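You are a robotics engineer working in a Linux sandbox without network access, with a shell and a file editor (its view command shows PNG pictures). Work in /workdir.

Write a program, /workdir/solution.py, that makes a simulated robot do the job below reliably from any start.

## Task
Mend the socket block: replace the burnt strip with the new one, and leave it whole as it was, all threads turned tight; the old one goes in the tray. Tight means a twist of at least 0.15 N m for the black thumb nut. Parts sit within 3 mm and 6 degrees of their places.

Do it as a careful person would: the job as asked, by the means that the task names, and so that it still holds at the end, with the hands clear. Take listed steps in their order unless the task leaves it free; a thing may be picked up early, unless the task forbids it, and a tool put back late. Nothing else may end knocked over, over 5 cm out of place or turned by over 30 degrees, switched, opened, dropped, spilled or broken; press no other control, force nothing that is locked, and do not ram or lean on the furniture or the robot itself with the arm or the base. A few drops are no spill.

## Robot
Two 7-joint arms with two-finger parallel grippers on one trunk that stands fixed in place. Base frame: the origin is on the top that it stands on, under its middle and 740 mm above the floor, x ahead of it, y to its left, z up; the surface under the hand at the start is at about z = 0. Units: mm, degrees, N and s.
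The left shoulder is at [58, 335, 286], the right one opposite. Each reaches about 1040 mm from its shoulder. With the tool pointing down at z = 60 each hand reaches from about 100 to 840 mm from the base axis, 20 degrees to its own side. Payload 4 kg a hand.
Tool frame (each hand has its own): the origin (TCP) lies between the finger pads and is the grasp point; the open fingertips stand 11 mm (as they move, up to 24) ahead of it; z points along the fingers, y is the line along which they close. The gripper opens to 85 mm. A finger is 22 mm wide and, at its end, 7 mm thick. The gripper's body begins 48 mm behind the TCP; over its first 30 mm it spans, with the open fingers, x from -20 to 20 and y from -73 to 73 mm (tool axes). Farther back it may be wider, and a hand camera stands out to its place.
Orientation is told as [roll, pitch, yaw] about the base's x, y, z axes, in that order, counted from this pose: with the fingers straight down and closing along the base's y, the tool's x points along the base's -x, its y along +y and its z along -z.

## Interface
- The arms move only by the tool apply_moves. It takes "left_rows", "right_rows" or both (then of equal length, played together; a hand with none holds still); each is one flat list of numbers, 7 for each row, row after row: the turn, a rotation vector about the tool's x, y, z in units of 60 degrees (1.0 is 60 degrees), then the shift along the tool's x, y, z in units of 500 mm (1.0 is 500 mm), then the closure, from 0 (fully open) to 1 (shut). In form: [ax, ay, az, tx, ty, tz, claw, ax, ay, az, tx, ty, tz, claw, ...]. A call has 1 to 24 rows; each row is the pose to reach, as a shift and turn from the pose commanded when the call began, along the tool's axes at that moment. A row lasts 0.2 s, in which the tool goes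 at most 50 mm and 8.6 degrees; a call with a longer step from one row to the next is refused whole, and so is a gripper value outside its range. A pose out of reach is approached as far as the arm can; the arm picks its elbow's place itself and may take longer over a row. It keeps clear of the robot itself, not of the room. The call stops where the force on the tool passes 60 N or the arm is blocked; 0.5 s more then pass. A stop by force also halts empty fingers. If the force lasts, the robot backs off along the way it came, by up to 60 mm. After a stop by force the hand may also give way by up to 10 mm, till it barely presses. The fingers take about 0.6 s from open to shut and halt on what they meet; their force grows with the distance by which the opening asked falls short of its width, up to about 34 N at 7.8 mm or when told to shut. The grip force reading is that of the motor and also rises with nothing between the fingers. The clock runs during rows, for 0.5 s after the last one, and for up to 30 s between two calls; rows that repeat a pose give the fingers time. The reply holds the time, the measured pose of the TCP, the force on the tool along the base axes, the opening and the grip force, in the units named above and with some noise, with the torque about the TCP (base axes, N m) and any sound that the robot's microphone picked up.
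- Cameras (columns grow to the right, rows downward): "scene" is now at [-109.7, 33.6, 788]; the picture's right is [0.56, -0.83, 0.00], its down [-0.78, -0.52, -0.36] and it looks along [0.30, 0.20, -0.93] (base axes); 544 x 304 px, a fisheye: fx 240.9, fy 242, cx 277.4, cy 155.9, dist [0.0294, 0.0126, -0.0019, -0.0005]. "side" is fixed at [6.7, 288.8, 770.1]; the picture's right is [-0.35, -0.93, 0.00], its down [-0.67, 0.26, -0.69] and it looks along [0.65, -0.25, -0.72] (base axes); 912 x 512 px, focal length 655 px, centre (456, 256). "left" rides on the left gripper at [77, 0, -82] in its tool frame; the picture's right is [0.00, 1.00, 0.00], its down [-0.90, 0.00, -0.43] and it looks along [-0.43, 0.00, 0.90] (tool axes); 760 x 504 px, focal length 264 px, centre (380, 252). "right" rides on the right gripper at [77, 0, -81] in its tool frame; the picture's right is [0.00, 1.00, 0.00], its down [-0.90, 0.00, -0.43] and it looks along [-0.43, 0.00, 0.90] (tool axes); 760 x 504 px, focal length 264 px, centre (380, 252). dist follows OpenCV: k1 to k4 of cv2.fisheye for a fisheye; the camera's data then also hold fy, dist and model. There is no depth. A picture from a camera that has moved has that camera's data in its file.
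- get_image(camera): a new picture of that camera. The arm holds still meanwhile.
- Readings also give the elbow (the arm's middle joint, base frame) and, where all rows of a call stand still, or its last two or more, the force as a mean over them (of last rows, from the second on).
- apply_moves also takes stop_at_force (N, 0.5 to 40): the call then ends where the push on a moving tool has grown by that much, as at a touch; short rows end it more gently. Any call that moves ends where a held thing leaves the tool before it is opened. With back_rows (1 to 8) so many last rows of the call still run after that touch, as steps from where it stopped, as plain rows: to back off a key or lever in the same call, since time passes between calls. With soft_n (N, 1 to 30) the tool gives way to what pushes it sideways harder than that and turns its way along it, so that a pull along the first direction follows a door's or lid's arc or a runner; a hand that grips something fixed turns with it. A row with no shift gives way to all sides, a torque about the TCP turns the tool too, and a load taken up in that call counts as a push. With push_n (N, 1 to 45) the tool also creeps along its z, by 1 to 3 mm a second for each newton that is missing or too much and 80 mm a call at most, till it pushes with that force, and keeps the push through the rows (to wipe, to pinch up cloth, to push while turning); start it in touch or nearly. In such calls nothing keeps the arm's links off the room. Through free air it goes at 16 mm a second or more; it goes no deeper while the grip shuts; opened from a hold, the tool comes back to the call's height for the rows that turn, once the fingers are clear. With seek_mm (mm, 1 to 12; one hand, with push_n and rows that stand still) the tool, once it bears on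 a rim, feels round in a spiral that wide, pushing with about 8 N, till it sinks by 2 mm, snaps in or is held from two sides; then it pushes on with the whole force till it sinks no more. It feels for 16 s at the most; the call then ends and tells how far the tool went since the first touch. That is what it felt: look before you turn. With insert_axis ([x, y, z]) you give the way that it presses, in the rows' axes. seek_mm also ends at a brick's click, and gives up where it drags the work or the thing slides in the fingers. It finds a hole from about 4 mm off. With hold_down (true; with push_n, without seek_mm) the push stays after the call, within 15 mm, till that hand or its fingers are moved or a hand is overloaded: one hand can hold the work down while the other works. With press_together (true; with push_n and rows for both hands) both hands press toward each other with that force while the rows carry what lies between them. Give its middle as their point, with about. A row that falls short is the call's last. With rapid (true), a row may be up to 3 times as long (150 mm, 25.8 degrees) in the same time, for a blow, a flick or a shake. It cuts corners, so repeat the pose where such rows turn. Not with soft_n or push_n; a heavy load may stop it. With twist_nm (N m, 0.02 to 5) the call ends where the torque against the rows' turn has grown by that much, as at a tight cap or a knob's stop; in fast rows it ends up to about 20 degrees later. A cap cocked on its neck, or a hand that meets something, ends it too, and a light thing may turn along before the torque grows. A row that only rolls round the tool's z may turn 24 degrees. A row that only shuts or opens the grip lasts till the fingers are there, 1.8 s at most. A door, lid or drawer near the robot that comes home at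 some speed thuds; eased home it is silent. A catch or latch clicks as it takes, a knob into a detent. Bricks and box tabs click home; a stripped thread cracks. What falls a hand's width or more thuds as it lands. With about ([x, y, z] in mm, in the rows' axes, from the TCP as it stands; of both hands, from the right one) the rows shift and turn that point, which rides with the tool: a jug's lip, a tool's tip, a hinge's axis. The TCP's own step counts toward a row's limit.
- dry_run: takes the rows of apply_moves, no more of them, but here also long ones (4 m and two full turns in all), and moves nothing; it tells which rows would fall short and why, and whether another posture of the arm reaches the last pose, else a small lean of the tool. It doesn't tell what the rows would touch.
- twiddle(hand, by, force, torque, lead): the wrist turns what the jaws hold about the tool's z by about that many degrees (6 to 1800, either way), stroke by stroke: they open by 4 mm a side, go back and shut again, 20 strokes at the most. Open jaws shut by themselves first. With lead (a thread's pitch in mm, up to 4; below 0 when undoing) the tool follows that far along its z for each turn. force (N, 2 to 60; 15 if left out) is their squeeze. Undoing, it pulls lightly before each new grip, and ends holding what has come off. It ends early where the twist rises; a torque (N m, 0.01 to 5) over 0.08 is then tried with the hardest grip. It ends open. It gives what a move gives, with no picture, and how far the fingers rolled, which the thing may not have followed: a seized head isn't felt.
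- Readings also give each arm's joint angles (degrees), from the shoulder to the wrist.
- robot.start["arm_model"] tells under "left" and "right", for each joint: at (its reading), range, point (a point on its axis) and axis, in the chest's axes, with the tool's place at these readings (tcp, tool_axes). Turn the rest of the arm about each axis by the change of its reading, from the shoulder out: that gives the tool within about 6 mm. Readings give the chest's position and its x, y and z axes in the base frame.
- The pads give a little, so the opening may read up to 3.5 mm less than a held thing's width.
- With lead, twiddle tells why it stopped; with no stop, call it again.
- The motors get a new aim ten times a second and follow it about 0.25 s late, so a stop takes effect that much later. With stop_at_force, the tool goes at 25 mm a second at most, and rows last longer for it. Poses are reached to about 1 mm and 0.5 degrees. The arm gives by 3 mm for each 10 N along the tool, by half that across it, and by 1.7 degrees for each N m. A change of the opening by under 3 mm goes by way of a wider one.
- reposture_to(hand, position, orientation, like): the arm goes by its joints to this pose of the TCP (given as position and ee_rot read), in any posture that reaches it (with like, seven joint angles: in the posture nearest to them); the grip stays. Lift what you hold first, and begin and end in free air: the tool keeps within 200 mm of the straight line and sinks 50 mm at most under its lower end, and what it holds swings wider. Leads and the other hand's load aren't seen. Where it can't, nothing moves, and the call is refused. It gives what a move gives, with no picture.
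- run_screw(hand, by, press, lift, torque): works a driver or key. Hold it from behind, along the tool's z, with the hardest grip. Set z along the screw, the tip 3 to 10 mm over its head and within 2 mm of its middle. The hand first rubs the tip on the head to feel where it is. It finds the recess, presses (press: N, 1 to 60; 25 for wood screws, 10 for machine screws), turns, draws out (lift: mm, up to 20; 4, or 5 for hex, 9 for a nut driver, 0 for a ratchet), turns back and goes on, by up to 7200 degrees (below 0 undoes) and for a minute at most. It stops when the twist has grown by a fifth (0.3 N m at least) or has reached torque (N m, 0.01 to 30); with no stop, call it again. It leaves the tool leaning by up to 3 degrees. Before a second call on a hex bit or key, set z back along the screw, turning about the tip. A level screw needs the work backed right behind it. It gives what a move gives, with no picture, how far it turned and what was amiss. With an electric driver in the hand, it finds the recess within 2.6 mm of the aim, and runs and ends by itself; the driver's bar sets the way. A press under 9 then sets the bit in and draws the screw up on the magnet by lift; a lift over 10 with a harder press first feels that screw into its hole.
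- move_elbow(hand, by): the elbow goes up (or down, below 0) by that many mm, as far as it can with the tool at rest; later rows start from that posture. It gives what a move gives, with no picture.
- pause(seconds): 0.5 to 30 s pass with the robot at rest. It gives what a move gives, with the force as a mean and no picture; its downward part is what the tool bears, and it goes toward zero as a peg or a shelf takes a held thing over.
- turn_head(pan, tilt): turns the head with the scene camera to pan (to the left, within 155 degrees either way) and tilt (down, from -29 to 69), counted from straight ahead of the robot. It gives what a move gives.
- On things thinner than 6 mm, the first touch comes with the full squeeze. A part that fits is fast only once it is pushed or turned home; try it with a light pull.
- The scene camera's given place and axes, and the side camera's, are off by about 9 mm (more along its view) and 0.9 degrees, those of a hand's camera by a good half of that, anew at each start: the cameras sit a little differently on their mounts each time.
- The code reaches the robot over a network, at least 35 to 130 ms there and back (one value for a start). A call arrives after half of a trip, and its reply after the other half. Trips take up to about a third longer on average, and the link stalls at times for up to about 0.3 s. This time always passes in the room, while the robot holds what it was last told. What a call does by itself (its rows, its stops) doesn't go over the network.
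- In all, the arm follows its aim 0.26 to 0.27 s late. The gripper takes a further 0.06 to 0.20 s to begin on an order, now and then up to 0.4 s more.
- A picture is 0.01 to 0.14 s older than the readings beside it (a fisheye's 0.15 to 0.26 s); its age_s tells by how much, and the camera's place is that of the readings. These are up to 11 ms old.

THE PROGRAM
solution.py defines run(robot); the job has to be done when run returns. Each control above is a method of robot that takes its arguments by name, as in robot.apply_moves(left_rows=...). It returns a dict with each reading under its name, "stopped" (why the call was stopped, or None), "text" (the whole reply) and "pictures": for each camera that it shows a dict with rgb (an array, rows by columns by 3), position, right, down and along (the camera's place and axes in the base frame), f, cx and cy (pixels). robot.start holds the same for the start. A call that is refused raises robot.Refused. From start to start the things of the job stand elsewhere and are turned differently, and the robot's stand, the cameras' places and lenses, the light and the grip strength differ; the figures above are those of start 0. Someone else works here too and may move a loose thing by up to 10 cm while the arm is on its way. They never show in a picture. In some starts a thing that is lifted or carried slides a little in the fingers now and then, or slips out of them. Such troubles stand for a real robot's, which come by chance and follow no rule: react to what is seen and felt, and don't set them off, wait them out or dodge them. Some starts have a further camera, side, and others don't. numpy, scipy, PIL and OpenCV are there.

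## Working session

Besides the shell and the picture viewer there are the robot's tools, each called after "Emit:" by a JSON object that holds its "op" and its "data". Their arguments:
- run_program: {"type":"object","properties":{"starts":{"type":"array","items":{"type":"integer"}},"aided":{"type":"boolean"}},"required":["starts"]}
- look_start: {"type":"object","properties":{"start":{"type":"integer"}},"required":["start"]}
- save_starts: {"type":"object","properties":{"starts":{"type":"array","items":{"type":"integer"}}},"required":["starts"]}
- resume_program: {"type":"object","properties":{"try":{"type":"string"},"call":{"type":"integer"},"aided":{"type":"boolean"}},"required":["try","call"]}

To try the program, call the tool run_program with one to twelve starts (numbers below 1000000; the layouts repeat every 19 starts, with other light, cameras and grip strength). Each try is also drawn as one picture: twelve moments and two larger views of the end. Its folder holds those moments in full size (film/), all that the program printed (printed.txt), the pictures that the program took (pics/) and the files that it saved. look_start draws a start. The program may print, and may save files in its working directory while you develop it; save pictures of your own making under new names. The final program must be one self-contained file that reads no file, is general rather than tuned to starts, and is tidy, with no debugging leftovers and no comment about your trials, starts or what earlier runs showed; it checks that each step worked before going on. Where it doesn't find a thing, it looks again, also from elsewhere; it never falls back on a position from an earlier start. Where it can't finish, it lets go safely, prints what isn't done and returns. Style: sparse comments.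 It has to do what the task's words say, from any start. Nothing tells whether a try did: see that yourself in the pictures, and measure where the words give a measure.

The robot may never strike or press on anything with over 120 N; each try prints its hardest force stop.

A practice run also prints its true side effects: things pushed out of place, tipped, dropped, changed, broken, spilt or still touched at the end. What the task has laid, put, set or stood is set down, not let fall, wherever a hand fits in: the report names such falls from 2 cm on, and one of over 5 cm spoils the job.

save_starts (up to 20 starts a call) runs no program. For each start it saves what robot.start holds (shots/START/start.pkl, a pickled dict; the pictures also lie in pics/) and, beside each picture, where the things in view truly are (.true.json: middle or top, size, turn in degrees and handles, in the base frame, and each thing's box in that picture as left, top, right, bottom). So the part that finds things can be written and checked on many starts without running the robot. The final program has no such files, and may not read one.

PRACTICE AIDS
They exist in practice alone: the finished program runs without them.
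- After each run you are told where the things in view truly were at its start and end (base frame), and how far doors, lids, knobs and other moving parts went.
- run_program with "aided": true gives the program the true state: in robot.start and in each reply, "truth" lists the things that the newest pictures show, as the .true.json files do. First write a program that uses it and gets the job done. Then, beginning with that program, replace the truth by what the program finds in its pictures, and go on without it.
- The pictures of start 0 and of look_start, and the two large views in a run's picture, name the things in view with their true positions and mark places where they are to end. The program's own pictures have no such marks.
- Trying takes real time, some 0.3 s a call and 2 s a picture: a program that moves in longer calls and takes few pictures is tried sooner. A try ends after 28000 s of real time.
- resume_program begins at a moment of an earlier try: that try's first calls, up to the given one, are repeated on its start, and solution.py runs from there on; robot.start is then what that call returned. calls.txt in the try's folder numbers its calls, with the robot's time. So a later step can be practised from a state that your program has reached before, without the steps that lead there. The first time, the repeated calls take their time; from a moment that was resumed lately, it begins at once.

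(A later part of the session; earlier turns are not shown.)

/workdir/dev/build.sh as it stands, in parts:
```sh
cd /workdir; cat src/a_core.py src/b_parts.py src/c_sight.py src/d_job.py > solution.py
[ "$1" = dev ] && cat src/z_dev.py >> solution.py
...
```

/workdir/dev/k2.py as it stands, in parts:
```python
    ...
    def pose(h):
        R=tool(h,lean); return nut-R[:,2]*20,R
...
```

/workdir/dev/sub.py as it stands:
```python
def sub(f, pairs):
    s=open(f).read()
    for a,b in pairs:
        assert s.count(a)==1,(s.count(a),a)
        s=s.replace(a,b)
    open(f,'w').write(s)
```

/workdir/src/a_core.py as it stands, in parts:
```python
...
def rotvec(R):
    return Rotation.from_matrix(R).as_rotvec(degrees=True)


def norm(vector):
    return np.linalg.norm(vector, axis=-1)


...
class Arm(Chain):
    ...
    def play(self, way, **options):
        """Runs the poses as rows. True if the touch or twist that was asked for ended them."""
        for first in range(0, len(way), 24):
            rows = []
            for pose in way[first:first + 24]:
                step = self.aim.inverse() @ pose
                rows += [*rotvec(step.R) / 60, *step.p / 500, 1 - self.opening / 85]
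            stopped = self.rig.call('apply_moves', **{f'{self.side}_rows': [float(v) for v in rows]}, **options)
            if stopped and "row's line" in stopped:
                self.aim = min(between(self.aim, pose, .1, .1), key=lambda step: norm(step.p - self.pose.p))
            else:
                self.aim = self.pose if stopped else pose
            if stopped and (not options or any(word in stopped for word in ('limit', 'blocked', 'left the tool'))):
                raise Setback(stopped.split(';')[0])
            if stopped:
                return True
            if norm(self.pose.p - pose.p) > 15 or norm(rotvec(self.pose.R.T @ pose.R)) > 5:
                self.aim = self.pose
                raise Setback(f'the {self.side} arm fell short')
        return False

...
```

```bash
cd /workdir; cat src/z_dev.py; echo -----; cat dev/x_cov.py; echo ----; cat dev/x_model.py; echo ---; cat dev/tr.py; cat dev/sub.py; cat dev/allfake.sh; ls runs
```

```text
# DEV instrumentation
import pickle, sys, time, traceback
np.set_printoptions(precision=1, suppress=True, linewidth=220)
DEV = dict(t=0, log=[], trace=open('trace.txt', 'w'), truth=[], job=None)
NAMES = {'thumb nut': 'thumb nut', 'cover': 'block cover', 'outlet': 'white outlet', 'new strip': 'new strip', 'burnt strip': 'burnt strip', 'tray': 'tray'}
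def note(*a):
    line = ' '.join(['%.0f' % DEV['t']] + [('%.2f' % v if isinstance(v, float) else str(v)) for v in a])
    DEV['trace'].write('## ' + line + '\n'); DEV['trace'].flush()
_print = print
def print(*a):
    note(*a); _print('%.0f' % DEV['t'], *a, flush=True)
def stack():
    names, fr = [], sys._getframe(2)
    while fr:
        if fr.f_code.co_name not in ('wrapped', 'play', 'go', 'attempt', 'run', 'shift', 'shoot', '<module>') and fr.f_globals is globals(): names.append(fr.f_code.co_name)
        fr = fr.f_back
    return names
def true_of(kind, pose):
    c = [t for t in DEV['truth'] if NAMES.get(kind.name, '?') in t['name'] and 'centre' in t]
    if not c: return ''
    mid = pose.at(UP * kind.size[2] / 2); t = min(c, key=lambda t: norm(mid - t['centre']))
    return 'err %s yaw %.1f truetilt %s' % ((mid - t['centre']) @ flat((0, 0, 0), DEV['job'].block.heading).R, wrap(pose.heading - t['yaw'], kind.period), t.get('tilt'))
def hook(cls, name, after):
    inner = getattr(cls, name)
    def wrapped(self, *a, **k):
        r = inner(self, *a, **k); after(self, r, *a, **k); return r
    setattr(cls, name, wrapped)
class Spy:
    def __init__(self, robot): self._r, self.n = robot, 0
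    def __getattr__(self, name):
        f = getattr(self._r, name)
        if name in ('start', 'Refused'): return f
        def wrapped(**k):
            r = f(**k); self.n += 1; job = DEV['job']; names = stack()
            if 'truth' in r and name == 'get_image': DEV['truth'] = r['truth']
            if name == 'get_image':
                DEV['log'].append(dict(tag=' '.join(names[1:]), cam=k['camera'], truth=[t for t in r.get('truth', []) if 'centre' in t], n=self.n,
                                       arms={a.side: (a.pose.p, a.pose.R, a.q, a.width) for a in job.rig.arms}, mounts={a.side: (m.p, m.R) for a, m in job.eyes.mounts.items()},
                                       held=job.load and (job.load.kind.name, job.held.p, job.held.R), block=job.block and (job.block.p, job.block.heading)))
                pickle.dump(DEV['log'], open('log.pkl', 'wb'))
                DEV['trace'].write('%d picture %d %s\n' % (self.n, len(DEV['log']) - 1, names[1:5])); return r
            DEV['t'] = r['t']; DEV['last'] = r; side = k.get('hand') or ('right' if 'right_rows' in k else 'left' if 'left_rows' in k else job.worker.side)
            DEV['trace'].write('%d %.1f %s %s %s p%s w%.1f g%.0f f%s tq%s %s %s\n' % (self.n, r['t'], side[0], '<'.join(names[1:4]), {a: b for a, b in k.items() if 'rows' not in a and a not in ('hand', 'position', 'orientation', 'like', 'insert_axis')} or '', r[side + '_position'], r[side + '_gripper_width'], r[side + '_finger_force'], r.get(side + '_mean force', r[side + '_wrist_force']), r[side + '_wrist_torque'], r['stopped'] or '', r.get('heard') or ''))
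            if job.load and 'truth' in r:
                DEV['truth'] = r['truth']; T = Pose(r[job.carrier.side + '_position'], Rotation.from_euler('xyz', r[job.carrier.side + '_ee_rot'], degrees=True).as_matrix() @ LEVEL)
                DEV['trace'].write('   held %s %s\n' % (job.load.kind.name, true_of(job.load.kind, T @ job.held)))
            DEV['trace'].flush()
            if r.get('heard'): note('  heard', r['heard'], names[1:4])
            if 'seek_mm' in k: note('  seek', r['stopped'], r[side + '_position'], [l for l in r['text'].split('\n') if 'touch' in l or 'seek' in l])
            return r
        return wrapped
_init = Job.__init__
def init(self, robot): DEV['job'] = self; _init(self, robot if isinstance(robot, Spy) else Spy(robot))
Job.__init__ = init
_attempt = Job.attempt
def attempt(self, step, *a, **k):
    note('====', getattr(step, '__name__', ''), a[0].kind.name if a else '', 'cpu %.0f' % time.process_time()); return _attempt(self, step, *a, **k)
Job.attempt = attempt
def loc(job, p): return job.block.local(p.p), round(wrap(p.heading - job.block.heading), 1), 'tilt %.1f' % p.tilt
hook(Finder, 'locate', lambda s, r, part: note('  located', part.kind.name, *loc(s, part.pose), true_of(part.kind, part.pose)))
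hook(Finder, 'study', lambda s, r, part, guess: note('  study', part.kind.name, r, *loc(s, part.pose if r else guess), true_of(part.kind, part.pose) if r else ''))
hook(Finder, 'move_block', lambda s, r, b: note('  block', b.p, b.heading))
hook(Eyes, 'calibrate', lambda s, r, arm, *a: note('  mount', s.mounts[arm].p, rotvec(s.mounts[arm].R)))
hook(Finder, 'look_round', lambda s, r: note('  leaflet', s.eyes.leaflet and loc(s, s.eyes.leaflet)))
hook(Job, 'lay_out', lambda s, r: note('  spots', *[s.block.local(p.spot.p).round() for p in s.parts if p.spot]))
hook(Job, 'plan_fetch', lambda s, r: r and note('  fetch', r[0].side, r[1].p, facing(r[1]), 'lean', np.degrees(np.arccos(-r[1].R[2, 2])), r[3], 'to', r[-1].p))
hook(Job, 'tighten', lambda s, r, *a: note('  twist', float(r), 'heading %.0f' % facing(s.worker.pose), s.worker.width))
hook(Handler, 'touch_down', lambda s, r, *a: note('  touch', float(r)))
_lower = Handler.put_in
def lower(s, end, *a):
    try: return _lower(s, end, *a)
    finally: note('  seat', (s.worker.pose.p - end.p) @ s.block.R)
Handler.put_in = lower
_confirm = confirm
def confirm(kind, shots, guess, ways=LYING):
    r = _confirm(kind, shots, guess, ways)
    DEV['trace'].write('   confirm %s %s ways%s moved %s sure %.2f\n' % (kind.name, stack()[:3], ways, r[0].p - guess.p, r[1])); return r
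_check = Handler.check_hold
def check(s, arm):
    before = s.held
    try: return _check(s, arm)
    finally: note('  hold', s.load.kind.name, true_of(s.load.kind, arm.pose @ before), 'changed', s.held.p - before.p, rotvec(before.R.T @ s.held.R))
Handler.check_hold = check
_play = Arm.play
def play(s, way, **o):
    a0, p0 = s.aim.p, s.pose.p
    r = _play(s, way, **o)
    if not r and 'push_n' not in o: DEV['trace'].write('   aim %s %s\n' % (s.side, ' '.join('%.2f' % v for v in (*a0, *p0, *s.aim.p, *s.pose.p, len(way)))))
    return r
Arm.play = play
-----
class R2:
    def __init__(s, r, n): s.r = r; s.start = {**r.start, 'arm_model': MODEL, 'chest position': [0, 0, 286], 'chest axes': np.eye(3).tolist()}; s.Refused = r.Refused
    def __getattr__(s, n):
        def f(**k): s.last = getattr(s.r, n)(**k); return s.last
        return f
def run(robot):
    r = R2(robot, 73); rig = Rig(r); arm = rig.arms[0]
    def base():
        t = sorted([t for t in r.last.get('truth', []) if 'outlet' in t['name']], key=lambda t: t['centre'][0]); c = [t for t in r.last.get('truth', []) if 'cover' in t['name']]
        return ' '.join('%d,%d,%d/%d/%d' % (*x['centre'], wrap(x['yaw'], 180), x['tilt']) for x in t + c)
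    def say(*a): _print('%.0f' % r.last['t'], *a, arm.pose.p, '%.1f' % facing(arm.pose), arm.force, repr(rig.heard), base(), flush=True); rig.heard = ''
    seat = Pose((656.3, 72.3, 47.0), tool(-.11))
    def wiggle(force, radius, yaw, n=16):
        a = arm.aim
        return [a.moved(radius * min(1, k / 8) * (spin(UP * 45 * k) @ AHEAD)).turned(yaw * np.sin(k * 1.26)) for k in range(1, n)] + [a]
    for name, off in PLAN:
        aim = seat.moved((off[0], off[1], 0)).turned(off[2])
        arm.settle(aim.moved(UP * 19), .6, 4)
        arm.go(arm.corrected(aim.moved(-UP * 6)), 2, stop_at_force=5); say('==', name, off)
        for k in range(2):
            if arm.pose.p[2] < seat.p[2] + 1.5: break
            if name == 'seek': arm.press(10, seek_mm=3); say('   seek', r.last['stopped'])
            if name == 'soft': arm.press(8, [arm.aim] * 12, soft_n=1); say('   soft')
            if name == 'wig':
                arm.press(3, wiggle(3, 1.5 + k, .8)); say('   wig')
        if arm.pose.p[2] < seat.p[2] + 1.5: seat = arm.pose
        arm.shift(UP * (seat.p[2] + 24 - arm.pose.p[2]), 3); say('   up')
OFFS = [(0, 0, 0), (2, 0, 0), (0, -2, 0), (0, 0, 1.2), (-1.5, 1.5, -.8)]
PLAN = [(n, o) for n in ('wig', 'seek') for o in OFFS]
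----
MODEL = {'left': {'at': [-18.06, 23.36, -41.26, 89.64, 15.87, 73.01, 154.46], 'range': [[-175.0, 175.0], [-126.0, 126.0], [-175.0, 175.0], [2.0, 145.0], [-175.0, 175.0], [-117.0, 117.0], [-175.0, 175.0]], 'point': [[60.0, 330.0, -128.3], [58.3, 335.1, 0.0], [135.7, 367.0, 193.2], [212.8, 387.1, 388.0], [390.5, 295.5, 328.7], [481.8, 251.6, 297.7], [481.7, 251.5, 130.3]], 'axis': [[0.0, 0.0, -1.0], [-0.31, 0.9507, 0.0], [0.377, 0.1229, 0.918], [0.3425, 0.9024, -0.2615], [0.8629, -0.4123, -0.2923], [0.4311, 0.9023, 0.0], [0.0, 0.0, -1.0]], 'slides': [False, False, False, False, False, False, False], 'tcp': [481.7, 251.5, -11.8], 'tool_axes': [[-1.0, -0.0001, 0.0], [-0.0001, 1.0, 0.0], [0.0, 0.0, -1.0]]}, 'right': {'at': [9.32, 20.32, -28.72, 79.56, 9.69, 82.54, 142.22], 'range': [[-175.0, 175.0], [-126.0, 126.0], [-175.0, 175.0], [2.0, 145.0], [-175.0, 175.0], [-117.0, 117.0], [-175.0, 175.0]], 'point': [[60.0, -330.0, -128.3], [60.9, -335.3, 0.0], [134.0, -329.8, 197.3], [202.3, -312.9, 395.7], [361.9, -181.2, 369.7], [444.8, -116.8, 356.0], [444.8, -116.6, 188.6]], 'axis': [[0.0, 0.0, 1.0], [-0.1619, 0.9868, 0.0], [-0.3426, -0.0562, -0.9378], [-0.5866, 0.7925, 0.1668], [-0.7837, -0.6074, 0.1296], [-0.6126, 0.7904, -0.0001], [-0.0003, -0.0001, 1.0]], 'slides': [False, False, False, False, False, False, False], 'tcp': [444.8, -116.6, 46.5], 'tool_axes': [[-1.0, 0.0, -0.0003], [0.0, 1.0, 0.0001], [0.0003, 0.0001, -1.0]]}}
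---
import sys,re
f,a,b=sys.argv[1],float(sys.argv[2]),float(sys.argv[3]); skip=sys.argv[4] if len(sys.argv)>4 else 'XXX'; t=0; out=[]
for l in open(f'/workdir/runs/{f}/trace.txt'):
    l=l.rstrip(); m=re.match(r'\d+ ([\d.]+) [lr] ',l)
    if m: t=float(m[1])
    if not a<=t<=b or l.startswith('   aim') or re.search(skip,l): continue
    l=re.sub(r'stopped in row (\d+) \(\w+ hand\): (.{0,28})[^;]*;[^;]*?( pop| snap)?$',r'STOP\1 \2\3',l); l=l.replace("'stop_at_force'",'F').replace(', ',' ').replace('np.float64','')
    if l.startswith('   held') and out: out[-1]+=' H'+l[l.find('err')+3:].replace('truetilt','t').replace('yaw','y')
    else: out.append(l)
print('\n'.join(o[:210] for o in out))
def sub(f, pairs):
    s=open(f).read()
    for a,b in pairs:
        assert s.count(a)==1,(s.count(a),a)
        s=s.replace(a,b)
    open(f,'w').write(s)
cd /workdir
(python3 dev/fake.py 0 1 2 3 4 5 6 7 8 9 > /tmp/f1.txt 2>&1 & python3 dev/fake.py 10 11 12 13 14 15 16 17 18 > /tmp/f2.txt 2>&1; wait); cat /tmp/f1.txt /tmp/f2.txt | sed -E 's/np.float64//g; s/([0-9]\.[0-9])[0-9]+/\1/g; s/  */ /g' | cut -c1-200
002_start0
003_start3
004_start3
005_start3
006_start0
007_start0
008_start0
009_start0
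010_start0
011_start0
012_start0
013_start19
013_start30
014_start40
014_start41
014_start53
014_start56
015_start0
016_start58
016_start61
016_start63
016_start65
016_start70
016_start73
017_start73
```

```bash
cd /workdir; python3 - <<'E'
import sys; sys.path.insert(0,'dev')
from sub import sub
sub('src/a_core.py',[("""            if norm(self.pose.p - pose.p) > 15 or norm(rotvec(self.pose.R.T @ pose.R)) > 5:
""","""            if 'push_n' not in options and (norm(self.pose.p - pose.p) > 15 or norm(rotvec(self.pose.R.T @ pose.R)) > 5):
""")])
E
cat dev/x_model.py dev/x_cov.py > /tmp/x.py; cat src/a_core.py /tmp/x.py | sed 's/_print/print/' > solution.py; cat runs/017_start73/printed.txt | head -30
```

```text
868 == wig (0, 0, 0) [656.7  72.   47.3] 0.1 [-0.9 -2.4  0.7] '' 586,71,43/1/0 656,71,43/-1/0 726,71,43/0/0 656,72,30/0/0
870    up [656.   72.5  70.4] 0.1 [-0.1  0.   0. ] '' 586,71,43/1/0 656,71,43/-1/0 726,71,43/0/0 656,73,53/0/0
874 == wig (2, 0, 0) [657.2  71.3  62.4] 0.1 [-0.9  0.1  0.3] '' 586,71,43/1/0 656,71,43/-1/0 726,71,43/0/0 657,71,45/0/0
880    wig [656.8  71.3  57.3] -0.2 [-1.   0.3 -0.9] 'pop' 586,71,43/0/0 656,71,43/-1/0 726,71,43/0/0 657,71,40/0/0
886    wig [656.6  71.   47.8] -0.4 [-1.3 -0.5 -0.2] 'pop' 586,71,43/0/0 656,70,43/-1/0 726,70,43/0/0 656,71,31/0/0
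888    up [655.6  70.4  73.5] 0.0 [-0.8  0.1 -0.6] '' 586,71,43/0/0 656,71,43/-1/0 726,70,43/0/0 655,70,56/0/0
893 == wig (0, -2, 0) [656.9  68.3  63.3] -0.5 [-0.6  0.6 -0.6] '' 586,71,43/0/0 656,71,43/-1/0 726,70,43/0/0 657,68,46/-1/0
Traceback (most recent call last):
  File "solution.py", line 385, in run
    arm.press(3, wiggle(3, 1.5 + k, .8)); say('   wig')
    ~~~~~~~~~^^^^^^^^^^^^^^^^^^^^^^^^^^^
  File "solution.py", line 319, in press
    self.play(way or [self.aim] * 3, push_n=force, insert_axis=(-UP @ self.aim.R).tolist(), **options)
    ~~~~~~~~~^^^^^^^^^^^^^^^^^^^^^^^^^^^^^^^^^^^^^^^^^^^^^^^^^^^^^^^^^^^^^^^^^^^^^^^^^^^^^^^^^^^^^^^^^
  File "solution.py", line 296, in play
    raise Setback(f'the {self.side} arm fell short')
<run_path>.Setback: the left arm fell short
```

Emit:
{"op": "resume_program", "data": {"try": "016_start73", "call": 534, "aided": true}}

```text
start 73: the program ran to its end; ended at 1008 s after 71 calls; force stops 0; side effects: xb cover is still touched; picture: runs/018_start73/film.png
truly, at the start (base frame, mm): new strip middle [993.0, -151.0, 14.0], turned 161.0 degrees; orange block cover middle [655.0, 70.0, 30.0], turned 180.0 degrees; white outlet middle [725.0, 70.0, 43.0], turned 180.0 degrees; white outlet middle [655.0, 70.0, 43.0], turned 180.0 degrees; white outlet middle [585.0, 70.0, 43.0], turned 180.0 degrees; black thumb nut middle [786.0, 70.0, 49.0], turned -180.0 degrees; black thumb nut middle [524.0, 70.0, 49.0], turned -180.0 degrees; tray top [372.0, -68.0, 14.0], turned 0.0 degrees; socket block leaflet middle [584.0, -285.0, 133.0], turned 174.0 degrees; tray middle [372.0, -68.0, 21.0], turned -180.0 degrees; plywood repair board middle [655.0, 10.0, 8.0], turned -180.0 degrees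; grey socket block base middle [630.0, 92.0, 32.0], turned 180.0 degrees
truly, at the end (base frame, mm): blue contact strip middle [652.0, 56.0, 26.0], turned 180.0 degrees; new strip middle [653.0, 84.0, 26.0], turned 180.0 degrees; orange block cover middle [654.0, 70.0, 56.0], turned 180.0 degrees; white outlet middle [722.0, 71.0, 43.0], turned 180.0 degrees; white outlet middle [652.0, 71.0, 43.0], turned -180.0 degrees; white outlet middle [582.0, 71.0, 43.0], turned 180.0 degrees; black thumb nut middle [794.0, 191.0, 8.0], turned -112.0 degrees; black thumb nut middle [446.0, 201.0, 8.0], turned -82.0 degrees; burnt strip middle [370.0, -66.0, 22.0], turned 180.0 degrees; tray top [370.0, -68.0, 14.0], turned 0.0 degrees; grey socket block base middle [627.0, 92.0, 32.0], turned 180.0 degrees; plywood repair board middle [653.0, 10.0, 8.0], turned -180.0 degrees; tray middle [370.0, -68.0, 21.0], turned -180.0 degrees; socket block leaflet middle [584.0, -285.0, 133.0], turned 174.0 degrees
9.4  61.1] 1.1 [ 0.6 -0.8 -0.3] '' 586,70,43/0/0 655,70,43/0/0 725,70,43/1/0 656,69,44/1/1
910    wig [656.3  70.4  48.3] 0.7 [-0.3  0.9 -0.4] 'pop' 586,70,43/0/0 656,70,43/0/0 726,70,43/0/0 656,70,31/1/0
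912    up [656.2  70.   73.2] 1.3 [-0.7 -0.5 -0.4] '' 586,70,43/1/0 656,70,43/0/0 726,71,43/0/0 656,70,56/1/1
920 == wig (-1.5, 1.5, -0.8) [655.4  70.8  46.8] -0.2 [0.3 0.7 0.6] 'snap' 586,71,43/1/0 656,71,43/0/0 726,71,43/0/0 656,71,30/0/0
923    up [655.8  69.7  71.4] -0.2 [-1.  -0.2 -1.2] '' 585,71,43/1/0 655,71,43/0/0 725,71,43/0/0 656,70,55/0/0
927 == seek (0, 0, 0) [654.5  71.3  47. ] -0.1 [-0.1 -0.1  0.3] '' 585,71,43/1/0 655,71,43/0/0 725,71,43/0/0 655,71,30/0/0
929    up [655.2  73.3  71. ] -0.2 [-0.2  0.  -0.4] 'pop' 585,72,43/0/0 655,71,43/0/0 725,71,43/0/0 655,73,54/0/0
932 == seek (2, 0, 0) [657.1  69.9  63. ] -0.2 [ 0.5 -0.3  1. ] '' 585,72,43/0/0 655,71,43/0/0 725,71,43/0/0 657,70,46/0/0
938    seek None [655.2  72.3  49. ] 0.1 [-0.27 -0.01 -0.87] '' 585,72,43/0/0 655,72,43/0/0 725,72,43/0/0 655,72,32/0/0
960    seek None [652.3  69.9  47. ] -1.0 [0.53 0.83 0.89] '' 583,70,43/0/0 653,70,43/-1/0 723,70,43/0/0 653,70,31/-1/0
963    up [652.7  70.9  69.3] -1.2 [-0.4 -0.2 -0.8] '' 583,70,43/0/0 653,70,43/-1/0 723,70,43/0/0 653,71,53/-1/1
966 == seek (0, -2, 0) [653.3  67.4  65.3] -1.1 [-0.2  0.2  0.6] 'snap' 583,70,43/0/0 653,70,43/-1/0 723,70,43/0/0 654,67,49/-1/1
970    seek None [654.1  69.   47.3] -0.3 [ 0.    0.29 -0.54] 'snap' 584,69,43/0/0 654,70,43/1/0 724,69,43/0/0 654,69,31/0/0
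972    up [655.1  70.1  71.8] -0.3 [ 0.2  0.1 -1.1] '' 584,69,43/0/0 654,70,43/1/0 724,69,43/0/0 655,70,56/0/0
977 == seek (0, 0, 1.2) [653.3  69.2  63.7] 1.2 [-0.1  0.1 -0.3] 'snap' 584,70,43/0/0 654,70,43/1/0 724,69,43/0/0 653,69,48/1/1
983    seek None [653.6  69.6  57.3] 0.4 [-0.09 -0.21 -0.85] 'pop' 583,69,43/-1/0 653,70,43/1/0 723,70,43/0/0 653,70,41/0/3
993    seek None [652.6  70.8  48. ] 0.2 [ 0.43 -0.01 -1.25] 'pop, pop' 582,70,43/0/0 652,70,43/0/0 722,70,43/0/0 652,71,32/0/0
996    up [651.7  70.   71.7] 0.2 [-0.1  0.3 -0.5] '' 582,70,43/0/0 652,70,43/0/0 722,71,43/0/0 651,70,56/0/0
999 == seek (-1.5, 1.5, -0.8) [651.6  73.3  64.6] -0.8 [ 0.7 -0.1  1. ] 'snap' 582,70,43/0/0 652,70,43/0/0 722,71,43/0/0 651,73,49/-1/1
1005    seek None [652.8  70.7  47.3] -0.1 [-0.12 -0.16 -0.83] 'snap' 582,71,43/0/0 652,71,43/0/0 722,71,43/0/0 653,71,32/0/0
1008    up [653.8  69.9  71.5] -0.1 [-0.2 -0.4 -1. ] '' 582,71,43/0/0 652,71,43/0/0 722,71,43/0/0 654,70,56/0/0
```

```bash
cd /workdir; cat runs/018_start73/printed.txt | head -24
```

```text
868 == wig (0, 0, 0) [656.7  72.   47.3] 0.1 [-0.9 -2.4  0.7] '' 586,71,43/1/0 656,71,43/-1/0 726,71,43/0/0 656,72,30/0/0
870    up [656.6  72.7  70.8] 0.1 [-0.1  0.  -0.1] '' 586,71,43/1/0 656,71,43/-1/0 726,71,43/0/0 656,73,54/0/0
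875 == wig (2, 0, 0) [658.8  72.5  63.2] -0.0 [-1.1 -0.1 -0.5] '' 586,71,43/1/0 656,71,43/-1/0 726,71,43/0/0 659,72,46/0/0
880    wig [656.9  71.5  60.8] -0.3 [-0.52 -0.62  0.23] '' 586,71,43/1/0 656,71,43/-1/0 726,71,43/0/0 657,71,44/0/1
886    wig [656.3  71.9  47.4] -0.2 [ 0.34 -0.26  0.24] 'pop, pop, pop' 586,71,43/0/0 656,71,43/0/0 726,71,43/0/0 656,72,30/0/0
888    up [656.3  70.8  71.6] -0.3 [ 0.4 -0.5 -0.9] '' 586,71,43/0/0 656,71,43/0/0 726,71,43/0/0 656,71,54/0/0
896 == wig (0, -2, 0) [656.   69.9  47.2] -0.0 [0.3 0.2 1.7] '' 586,71,43/0/0 656,71,43/0/0 726,70,43/0/0 656,70,30/0/0
898    up [656.6  71.7  71.1] -0.1 [-0.4 -0.1 -0.6] '' 585,71,43/0/0 655,71,43/0/0 725,70,43/0/0 657,71,54/0/0
902 == wig (0, 0, 1.2) [656.1  69.7  65.5] 1.1 [ 0.5 -1.  -0.3] 'snap' 586,71,43/0/0 655,71,43/0/0 725,70,43/0/0 656,70,48/1/1
906    wig [656.1  69.4  61.1] 1.1 [ 0.6 -0.8 -0.3] '' 586,70,43/0/0 655,70,43/0/0 725,70,43/1/0 656,69,44/1/1
910    wig [656.3  70.4  48.3] 0.7 [-0.3  0.9 -0.4] 'pop' 586,70,43/0/0 656,70,43/0/0 726,70,43/0/0 656,70,31/1/0
912    up [656.2  70.   73.2] 1.3 [-0.7 -0.5 -0.4] '' 586,70,43/1/0 656,70,43/0/0 726,71,43/0/0 656,70,56/1/1
920 == wig (-1.5, 1.5, -0.8) [655.4  70.8  46.8] -0.2 [0.3 0.7 0.6] 'snap' 586,71,43/1/0 656,71,43/0/0 726,71,43/0/0 656,71,30/0/0
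923    up [655.8  69.7  71.4] -0.2 [-1.  -0.2 -1.2] '' 585,71,43/1/0 655,71,43/0/0 725,71,43/0/0 656,70,55/0/0
927 == seek (0, 0, 0) [654.5  71.3  47. ] -0.1 [-0.1 -0.1  0.3] '' 585,71,43/1/0 655,71,43/0/0 725,71,43/0/0 655,71,30/0/0
929    up [655.2  73.3  71. ] -0.2 [-0.2  0.  -0.4] 'pop' 585,72,43/0/0 655,71,43/0/0 725,71,43/0/0 655,73,54/0/0
932 == seek (2, 0, 0) [657.1  69.9  63. ] -0.2 [ 0.5 -0.3  1. ] '' 585,72,43/0/0 655,71,43/0/0 725,71,43/0/0 657,70,46/0/0
938    seek None [655.2  72.3  49. ] 0.1 [-0.27 -0.01 -0.87] '' 585,72,43/0/0 655,72,43/0/0 725,72,43/0/0 655,72,32/0/0
960    seek None [652.3  69.9  47. ] -1.0 [0.53 0.83 0.89] '' 583,70,43/0/0 653,70,43/-1/0 723,70,43/0/0 653,70,31/-1/0
963    up [652.7  70.9  69.3] -1.2 [-0.4 -0.2 -0.8] '' 583,70,43/0/0 653,70,43/-1/0 723,70,43/0/0 653,71,53/-1/1
966 == seek (0, -2, 0) [653.3  67.4  65.3] -1.1 [-0.2  0.2  0.6] 'snap' 583,70,43/0/0 653,70,43/-1/0 723,70,43/0/0 654,67,49/-1/1
970    seek None [654.1  69.   47.3] -0.3 [ 0.    0.29 -0.54] 'snap' 584,69,43/0/0 654,70,43/1/0 724,69,43/0/0 654,69,31/0/0
972    up [655.1  70.1  71.8] -0.3 [ 0.2  0.1 -1.1] '' 584,69,43/0/0 654,70,43/1/0 724,69,43/0/0 655,70,56/0/0
977 == seek (0, 0, 1.2) [653.3  69.2  63.7] 1.2 [-0.1  0.1 -0.3] 'snap' 584,70,43/0/0 654,70,43/1/0 724,69,43/0/0 653,69,48/1/1
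```

```bash
cd /workdir; for r in runs/014_* runs/016_*; do echo $r; grep "^##" $r/trace.txt | grep -E "heard|seek|seat" | cut -c1-170; done | head -150
```

```text
runs/014_start40
## 340   heard pop ['remove_outlet']
## 357   heard pop ['grip', 'close_on', 'take']
## 388   heard pop ['remove_outlet']
## 487   seat [0.2 0.2 1.4]
## 512   heard snap ['lower_into_place', 'lower', 'fit']
## 512   seat [ 0.   0.1 -0.4]
## 536   heard snap ['lower_into_place', 'lower', 'fit']
## 536   seat [-0.5 -0.  -0.6]
## 564   heard snap ['lower_into_place', 'lower', 'fit']
## 564   seat [-0.1 -0.2 -0.7]
## 591   heard pop ['lower_into_place', 'lower', 'fit']
## 591   seat [ 0.5 -0.   0.1]
## 618   seat [ 0.  -0.7 -0.2]
## 984   seek None [541.9, 571.4, 74.0] ['the left tool went since the first touch: [-1.0, 1.0, -0.4]']
## 984   seat [-0.7  2.7 -0.5]
## 1111   seat [ 0.7  0.8 -0.4]
runs/014_start41
## 414   heard pop ['grip', 'close_on', 'take']
## 437   heard pop ['remove_outlet']
## 467   heard pop ['grip', 'close_on', 'take']
## 561   seat [ 0.6 -0.2 -0.2]
## 596   heard snap ['lower_into_place', 'lower', 'fit']
## 596   seat [-0.1 -0.2 -0.4]
## 624   heard snap ['lower_into_place', 'lower', 'fit']
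## 624   seat [ 0.  -0.8 -0.7]
## 654   heard snap ['lower_into_place', 'lower', 'fit']
## 654   seat [-0.4 -0.7 -0.4]
## 688   seat [-0.  -0.2 -0.3]
## 717   seek stopped in row 3 (left hand): it sank and bears again, or is held from two sides; the commanded pose is now the measured one [424.8, 71.8, 72.7] ['the left 
## 717   seat [-0.1 -0.6 -0.1]
## 1007   seek stopped in row 3 (left hand): it sank and bears again, or is held from two sides; the commanded pose is now the measured one [685.2, 72.6, 73.0] ['the left
## 1007   seat [-0.8  1.9 -0.9]
## 1101   seat [-1.   0.  -0.6]
runs/014_start53
## 634   heard pop ['remove_outlet']
## 650   heard pop ['grip', 'close_on', 'take']
## 684   heard pop ['remove_outlet']
## 757   seat [ 0.8 -0.   0. ]
## 784   heard snap ['lower_into_place', 'lower', 'fit']
## 784   seat [ 0.1 -0.5 -0.4]
## 814   heard snap ['lower_into_place', 'lower', 'fit']
## 814   seat [-0.1 -0.  -0.7]
## 840   heard snap ['lower_into_place', 'lower', 'fit']
## 840   seat [-0.1 -0.6 -0.4]
## 879   seat [ 0.5 -1.1 -0. ]
## 905   seat [-0.7  0.2  0. ]
## 1141   seat [ 0.3  0.7 -0.4]
runs/014_start56
## 333   heard pop ['grip', 'close_on', 'take']
## 353   heard pop ['remove_outlet']
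## 383   heard pop ['grip', 'close_on', 'take']
## 466   seat [-0.7 -0.6 -0.1]
## 498   heard snap ['lower_into_place', 'lower', 'fit']
## 498   seat [ 0.2  0.1 -0.5]
## 527   heard snap ['lower_into_place', 'lower', 'fit']
## 527   seat [ 0.3  0.  -0.4]
## 555   heard snap ['lower_into_place', 'lower', 'fit']
## 555   seat [-0.5 -0.1 -0.4]
## 588   seat [-0.2 -0.6 -0.4]
## 622   seat [-0.7  0.2 -0.1]
## 945   seat [ 0.6  0.1 -0.3]
runs/016_start58
## 477   heard pop ['comes_free', 'carry', 'set_down']
## 495   heard pop ['comes_free', 'carry', 'set_down']
## 526   heard pop ['grip', 'close_on', 'take']
## 606   seat [0.2 0.2 0.6]
## 637   heard snap ['put_in', 'lower', 'fit']
## 637   seat [-0.8  0.1 -0.3]
## 669   heard snap ['put_in', 'lower', 'fit']
## 669   seat [ 0.1 -0.2 -0.1]
## 699   heard snap ['put_in', 'lower', 'fit']
## 699   seat [-0.9 -0.8 -0.4]
## 734   seat [-0.2  0.1  0.1]
## 767   seat [ 0.1 -1.   0. ]
## 936   seek stopped in row 3 (left hand): it sank and bears again, or is held from two sides; the commanded pose is now the measured one [780.5, 71.7, 77.2] ['the left 
## 936   seat [ 1.4  1.  -0.1]
runs/016_start61
## 543   heard pop ['grip', 'close_on', 'take']
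## 564   heard pop ['comes_free', 'carry', 'set_down']
## 594   heard pop ['grip', 'close_on', 'take']
## 672   seat [ 0.2  0.6 -0. ]
## 704   heard snap ['put_in', 'lower', 'fit']
## 704   seat [ 0.   0.4 -0.6]
## 740   heard snap ['put_in', 'lower', 'fit']
## 740   seat [-0.1  0.3 -0.3]
## 775   heard snap ['put_in', 'lower', 'fit']
## 775   seat [ 0.4 -0.2 -0.5]
## 812   seat [ 0.   0.2 -0. ]
## 813   heard pop ['grip', 'let_go', 'fit']
## 837   heard snap ['press_outlets']
## 864   seat [0.3 0.6 0.1]
## 965   heard pop ['turn_to', 'screw_on', 'fit_nut']
## 1037   seat [-0.4  0.   5.1]
## 1249   heard snap ['press_outlets']
runs/016_start63
## 580   heard pop ['comes_free', 'carry', 'set_down']
## 597   heard pop ['grip', 'close_on', 'take']
## 630   heard pop ['comes_free', 'carry', 'set_down']
## 704   seat [-1.  -0.9  0.1]
## 734   heard snap ['put_in', 'lower', 'fit']
## 734   seat [ 0.3 -1.2 -0.2]
## 755   seat [  1.  129.   13.8]
## 788   heard snap ['put_in', 'lower', 'fit']
## 788   seat [ 0.6 -0.6 -0.5]
## 822   heard snap ['put_in', 'lower', 'fit']
## 822   seat [-0.1 -0.9 -0.5]
## 859   seat [ 0.1 -0.3 -0.2]
## 911   seek None [523.2, 72.1, 72.8] ['the left tool went since the first touch: [-1.0, 0.3, -0.2]']
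## 911   seat [-0.6  0.4 -0.6]
## 965   heard pop ['turn_to', 'screw_on', 'fit_nut']
## 1213   seek stopped in row 3 (left hand): it sank and bears again, or is held from two sides; the commanded pose is now the measured one [519.3, 72.6, 74.4] ['the left
## 1213   seat [-3.2 -0.2 -0.4]
## 1384   seek stopped in row 3 (left hand): it sank and bears again, or is held from two sides; the commanded pose is now the measured one [778.8, 73.9, 76.4] ['the left
## 1384   seat [ 1.3 -0.6 -0.2]
runs/016_start65
## 518   heard pop ['grip', 'close_on', 'take']
## 539   heard pop ['comes_free', 'carry', 'set_down']
## 571   heard pop ['comes_free', 'carry', 'set_down']
## 646   seat [-0.  -0.2  0.4]
## 677   heard snap ['put_in', 'lower', 'fit']
## 677   seat [-0.3 -0.4 -0.4]
## 705   heard snap ['put_in', 'lower', 'fit']
## 705   seat [ 0.6 -0.2 -0.6]
## 733   heard snap ['put_in', 'lower', 'fit']
## 733   seat [ 0.3 -0.3 -0.6]
## 772   seat [ 0.4  0.1 -0.1]
## 800   seat [ 0.2  0.2 -0.4]
## 955   seat [ 0.4 -0.2  1.2]
runs/016_start70
## 510   heard pop ['comes_free', 'carry', 'set_down']
## 532   heard pop ['comes_free', 'carry', 'set_down']
## 561   heard pop ['grip', 'close_on', 'take']
## 641   seat [0.2 0.1 1. ]
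## 675   heard snap ['put_in', 'lower', 'fit']
## 675   seat [ 0.1 -0.1 -0.7]
## 711   heard snap ['put_in', 'lower', 'fit']
## 711   seat [ 0.6  0.7 -0.3]
## 746   heard snap ['put_in', 'lower', 'fit']
## 746   seat [ 0.8  0.1 -0.6]
## 782   seat [ 0.7  0.7 -0. ]
## 814   seat [ 0.  -0.4 -0.8]
## 977   seat [0.2 0.4 3.6]
runs/016_start73
## 546   heard pop ['comes_free', 'carry', 'set_down']
## 569   heard pop ['comes_free', 'carry', 'set_down']
## 620   heard pop ['grip', 'close_on', 'take']
## 726   seat [ 1.2 -1.   0.2]
## 763   heard snap ['put_in', 'lower', 'fit']
## 763   seat [-0.6 -0.9 -0.7]
```

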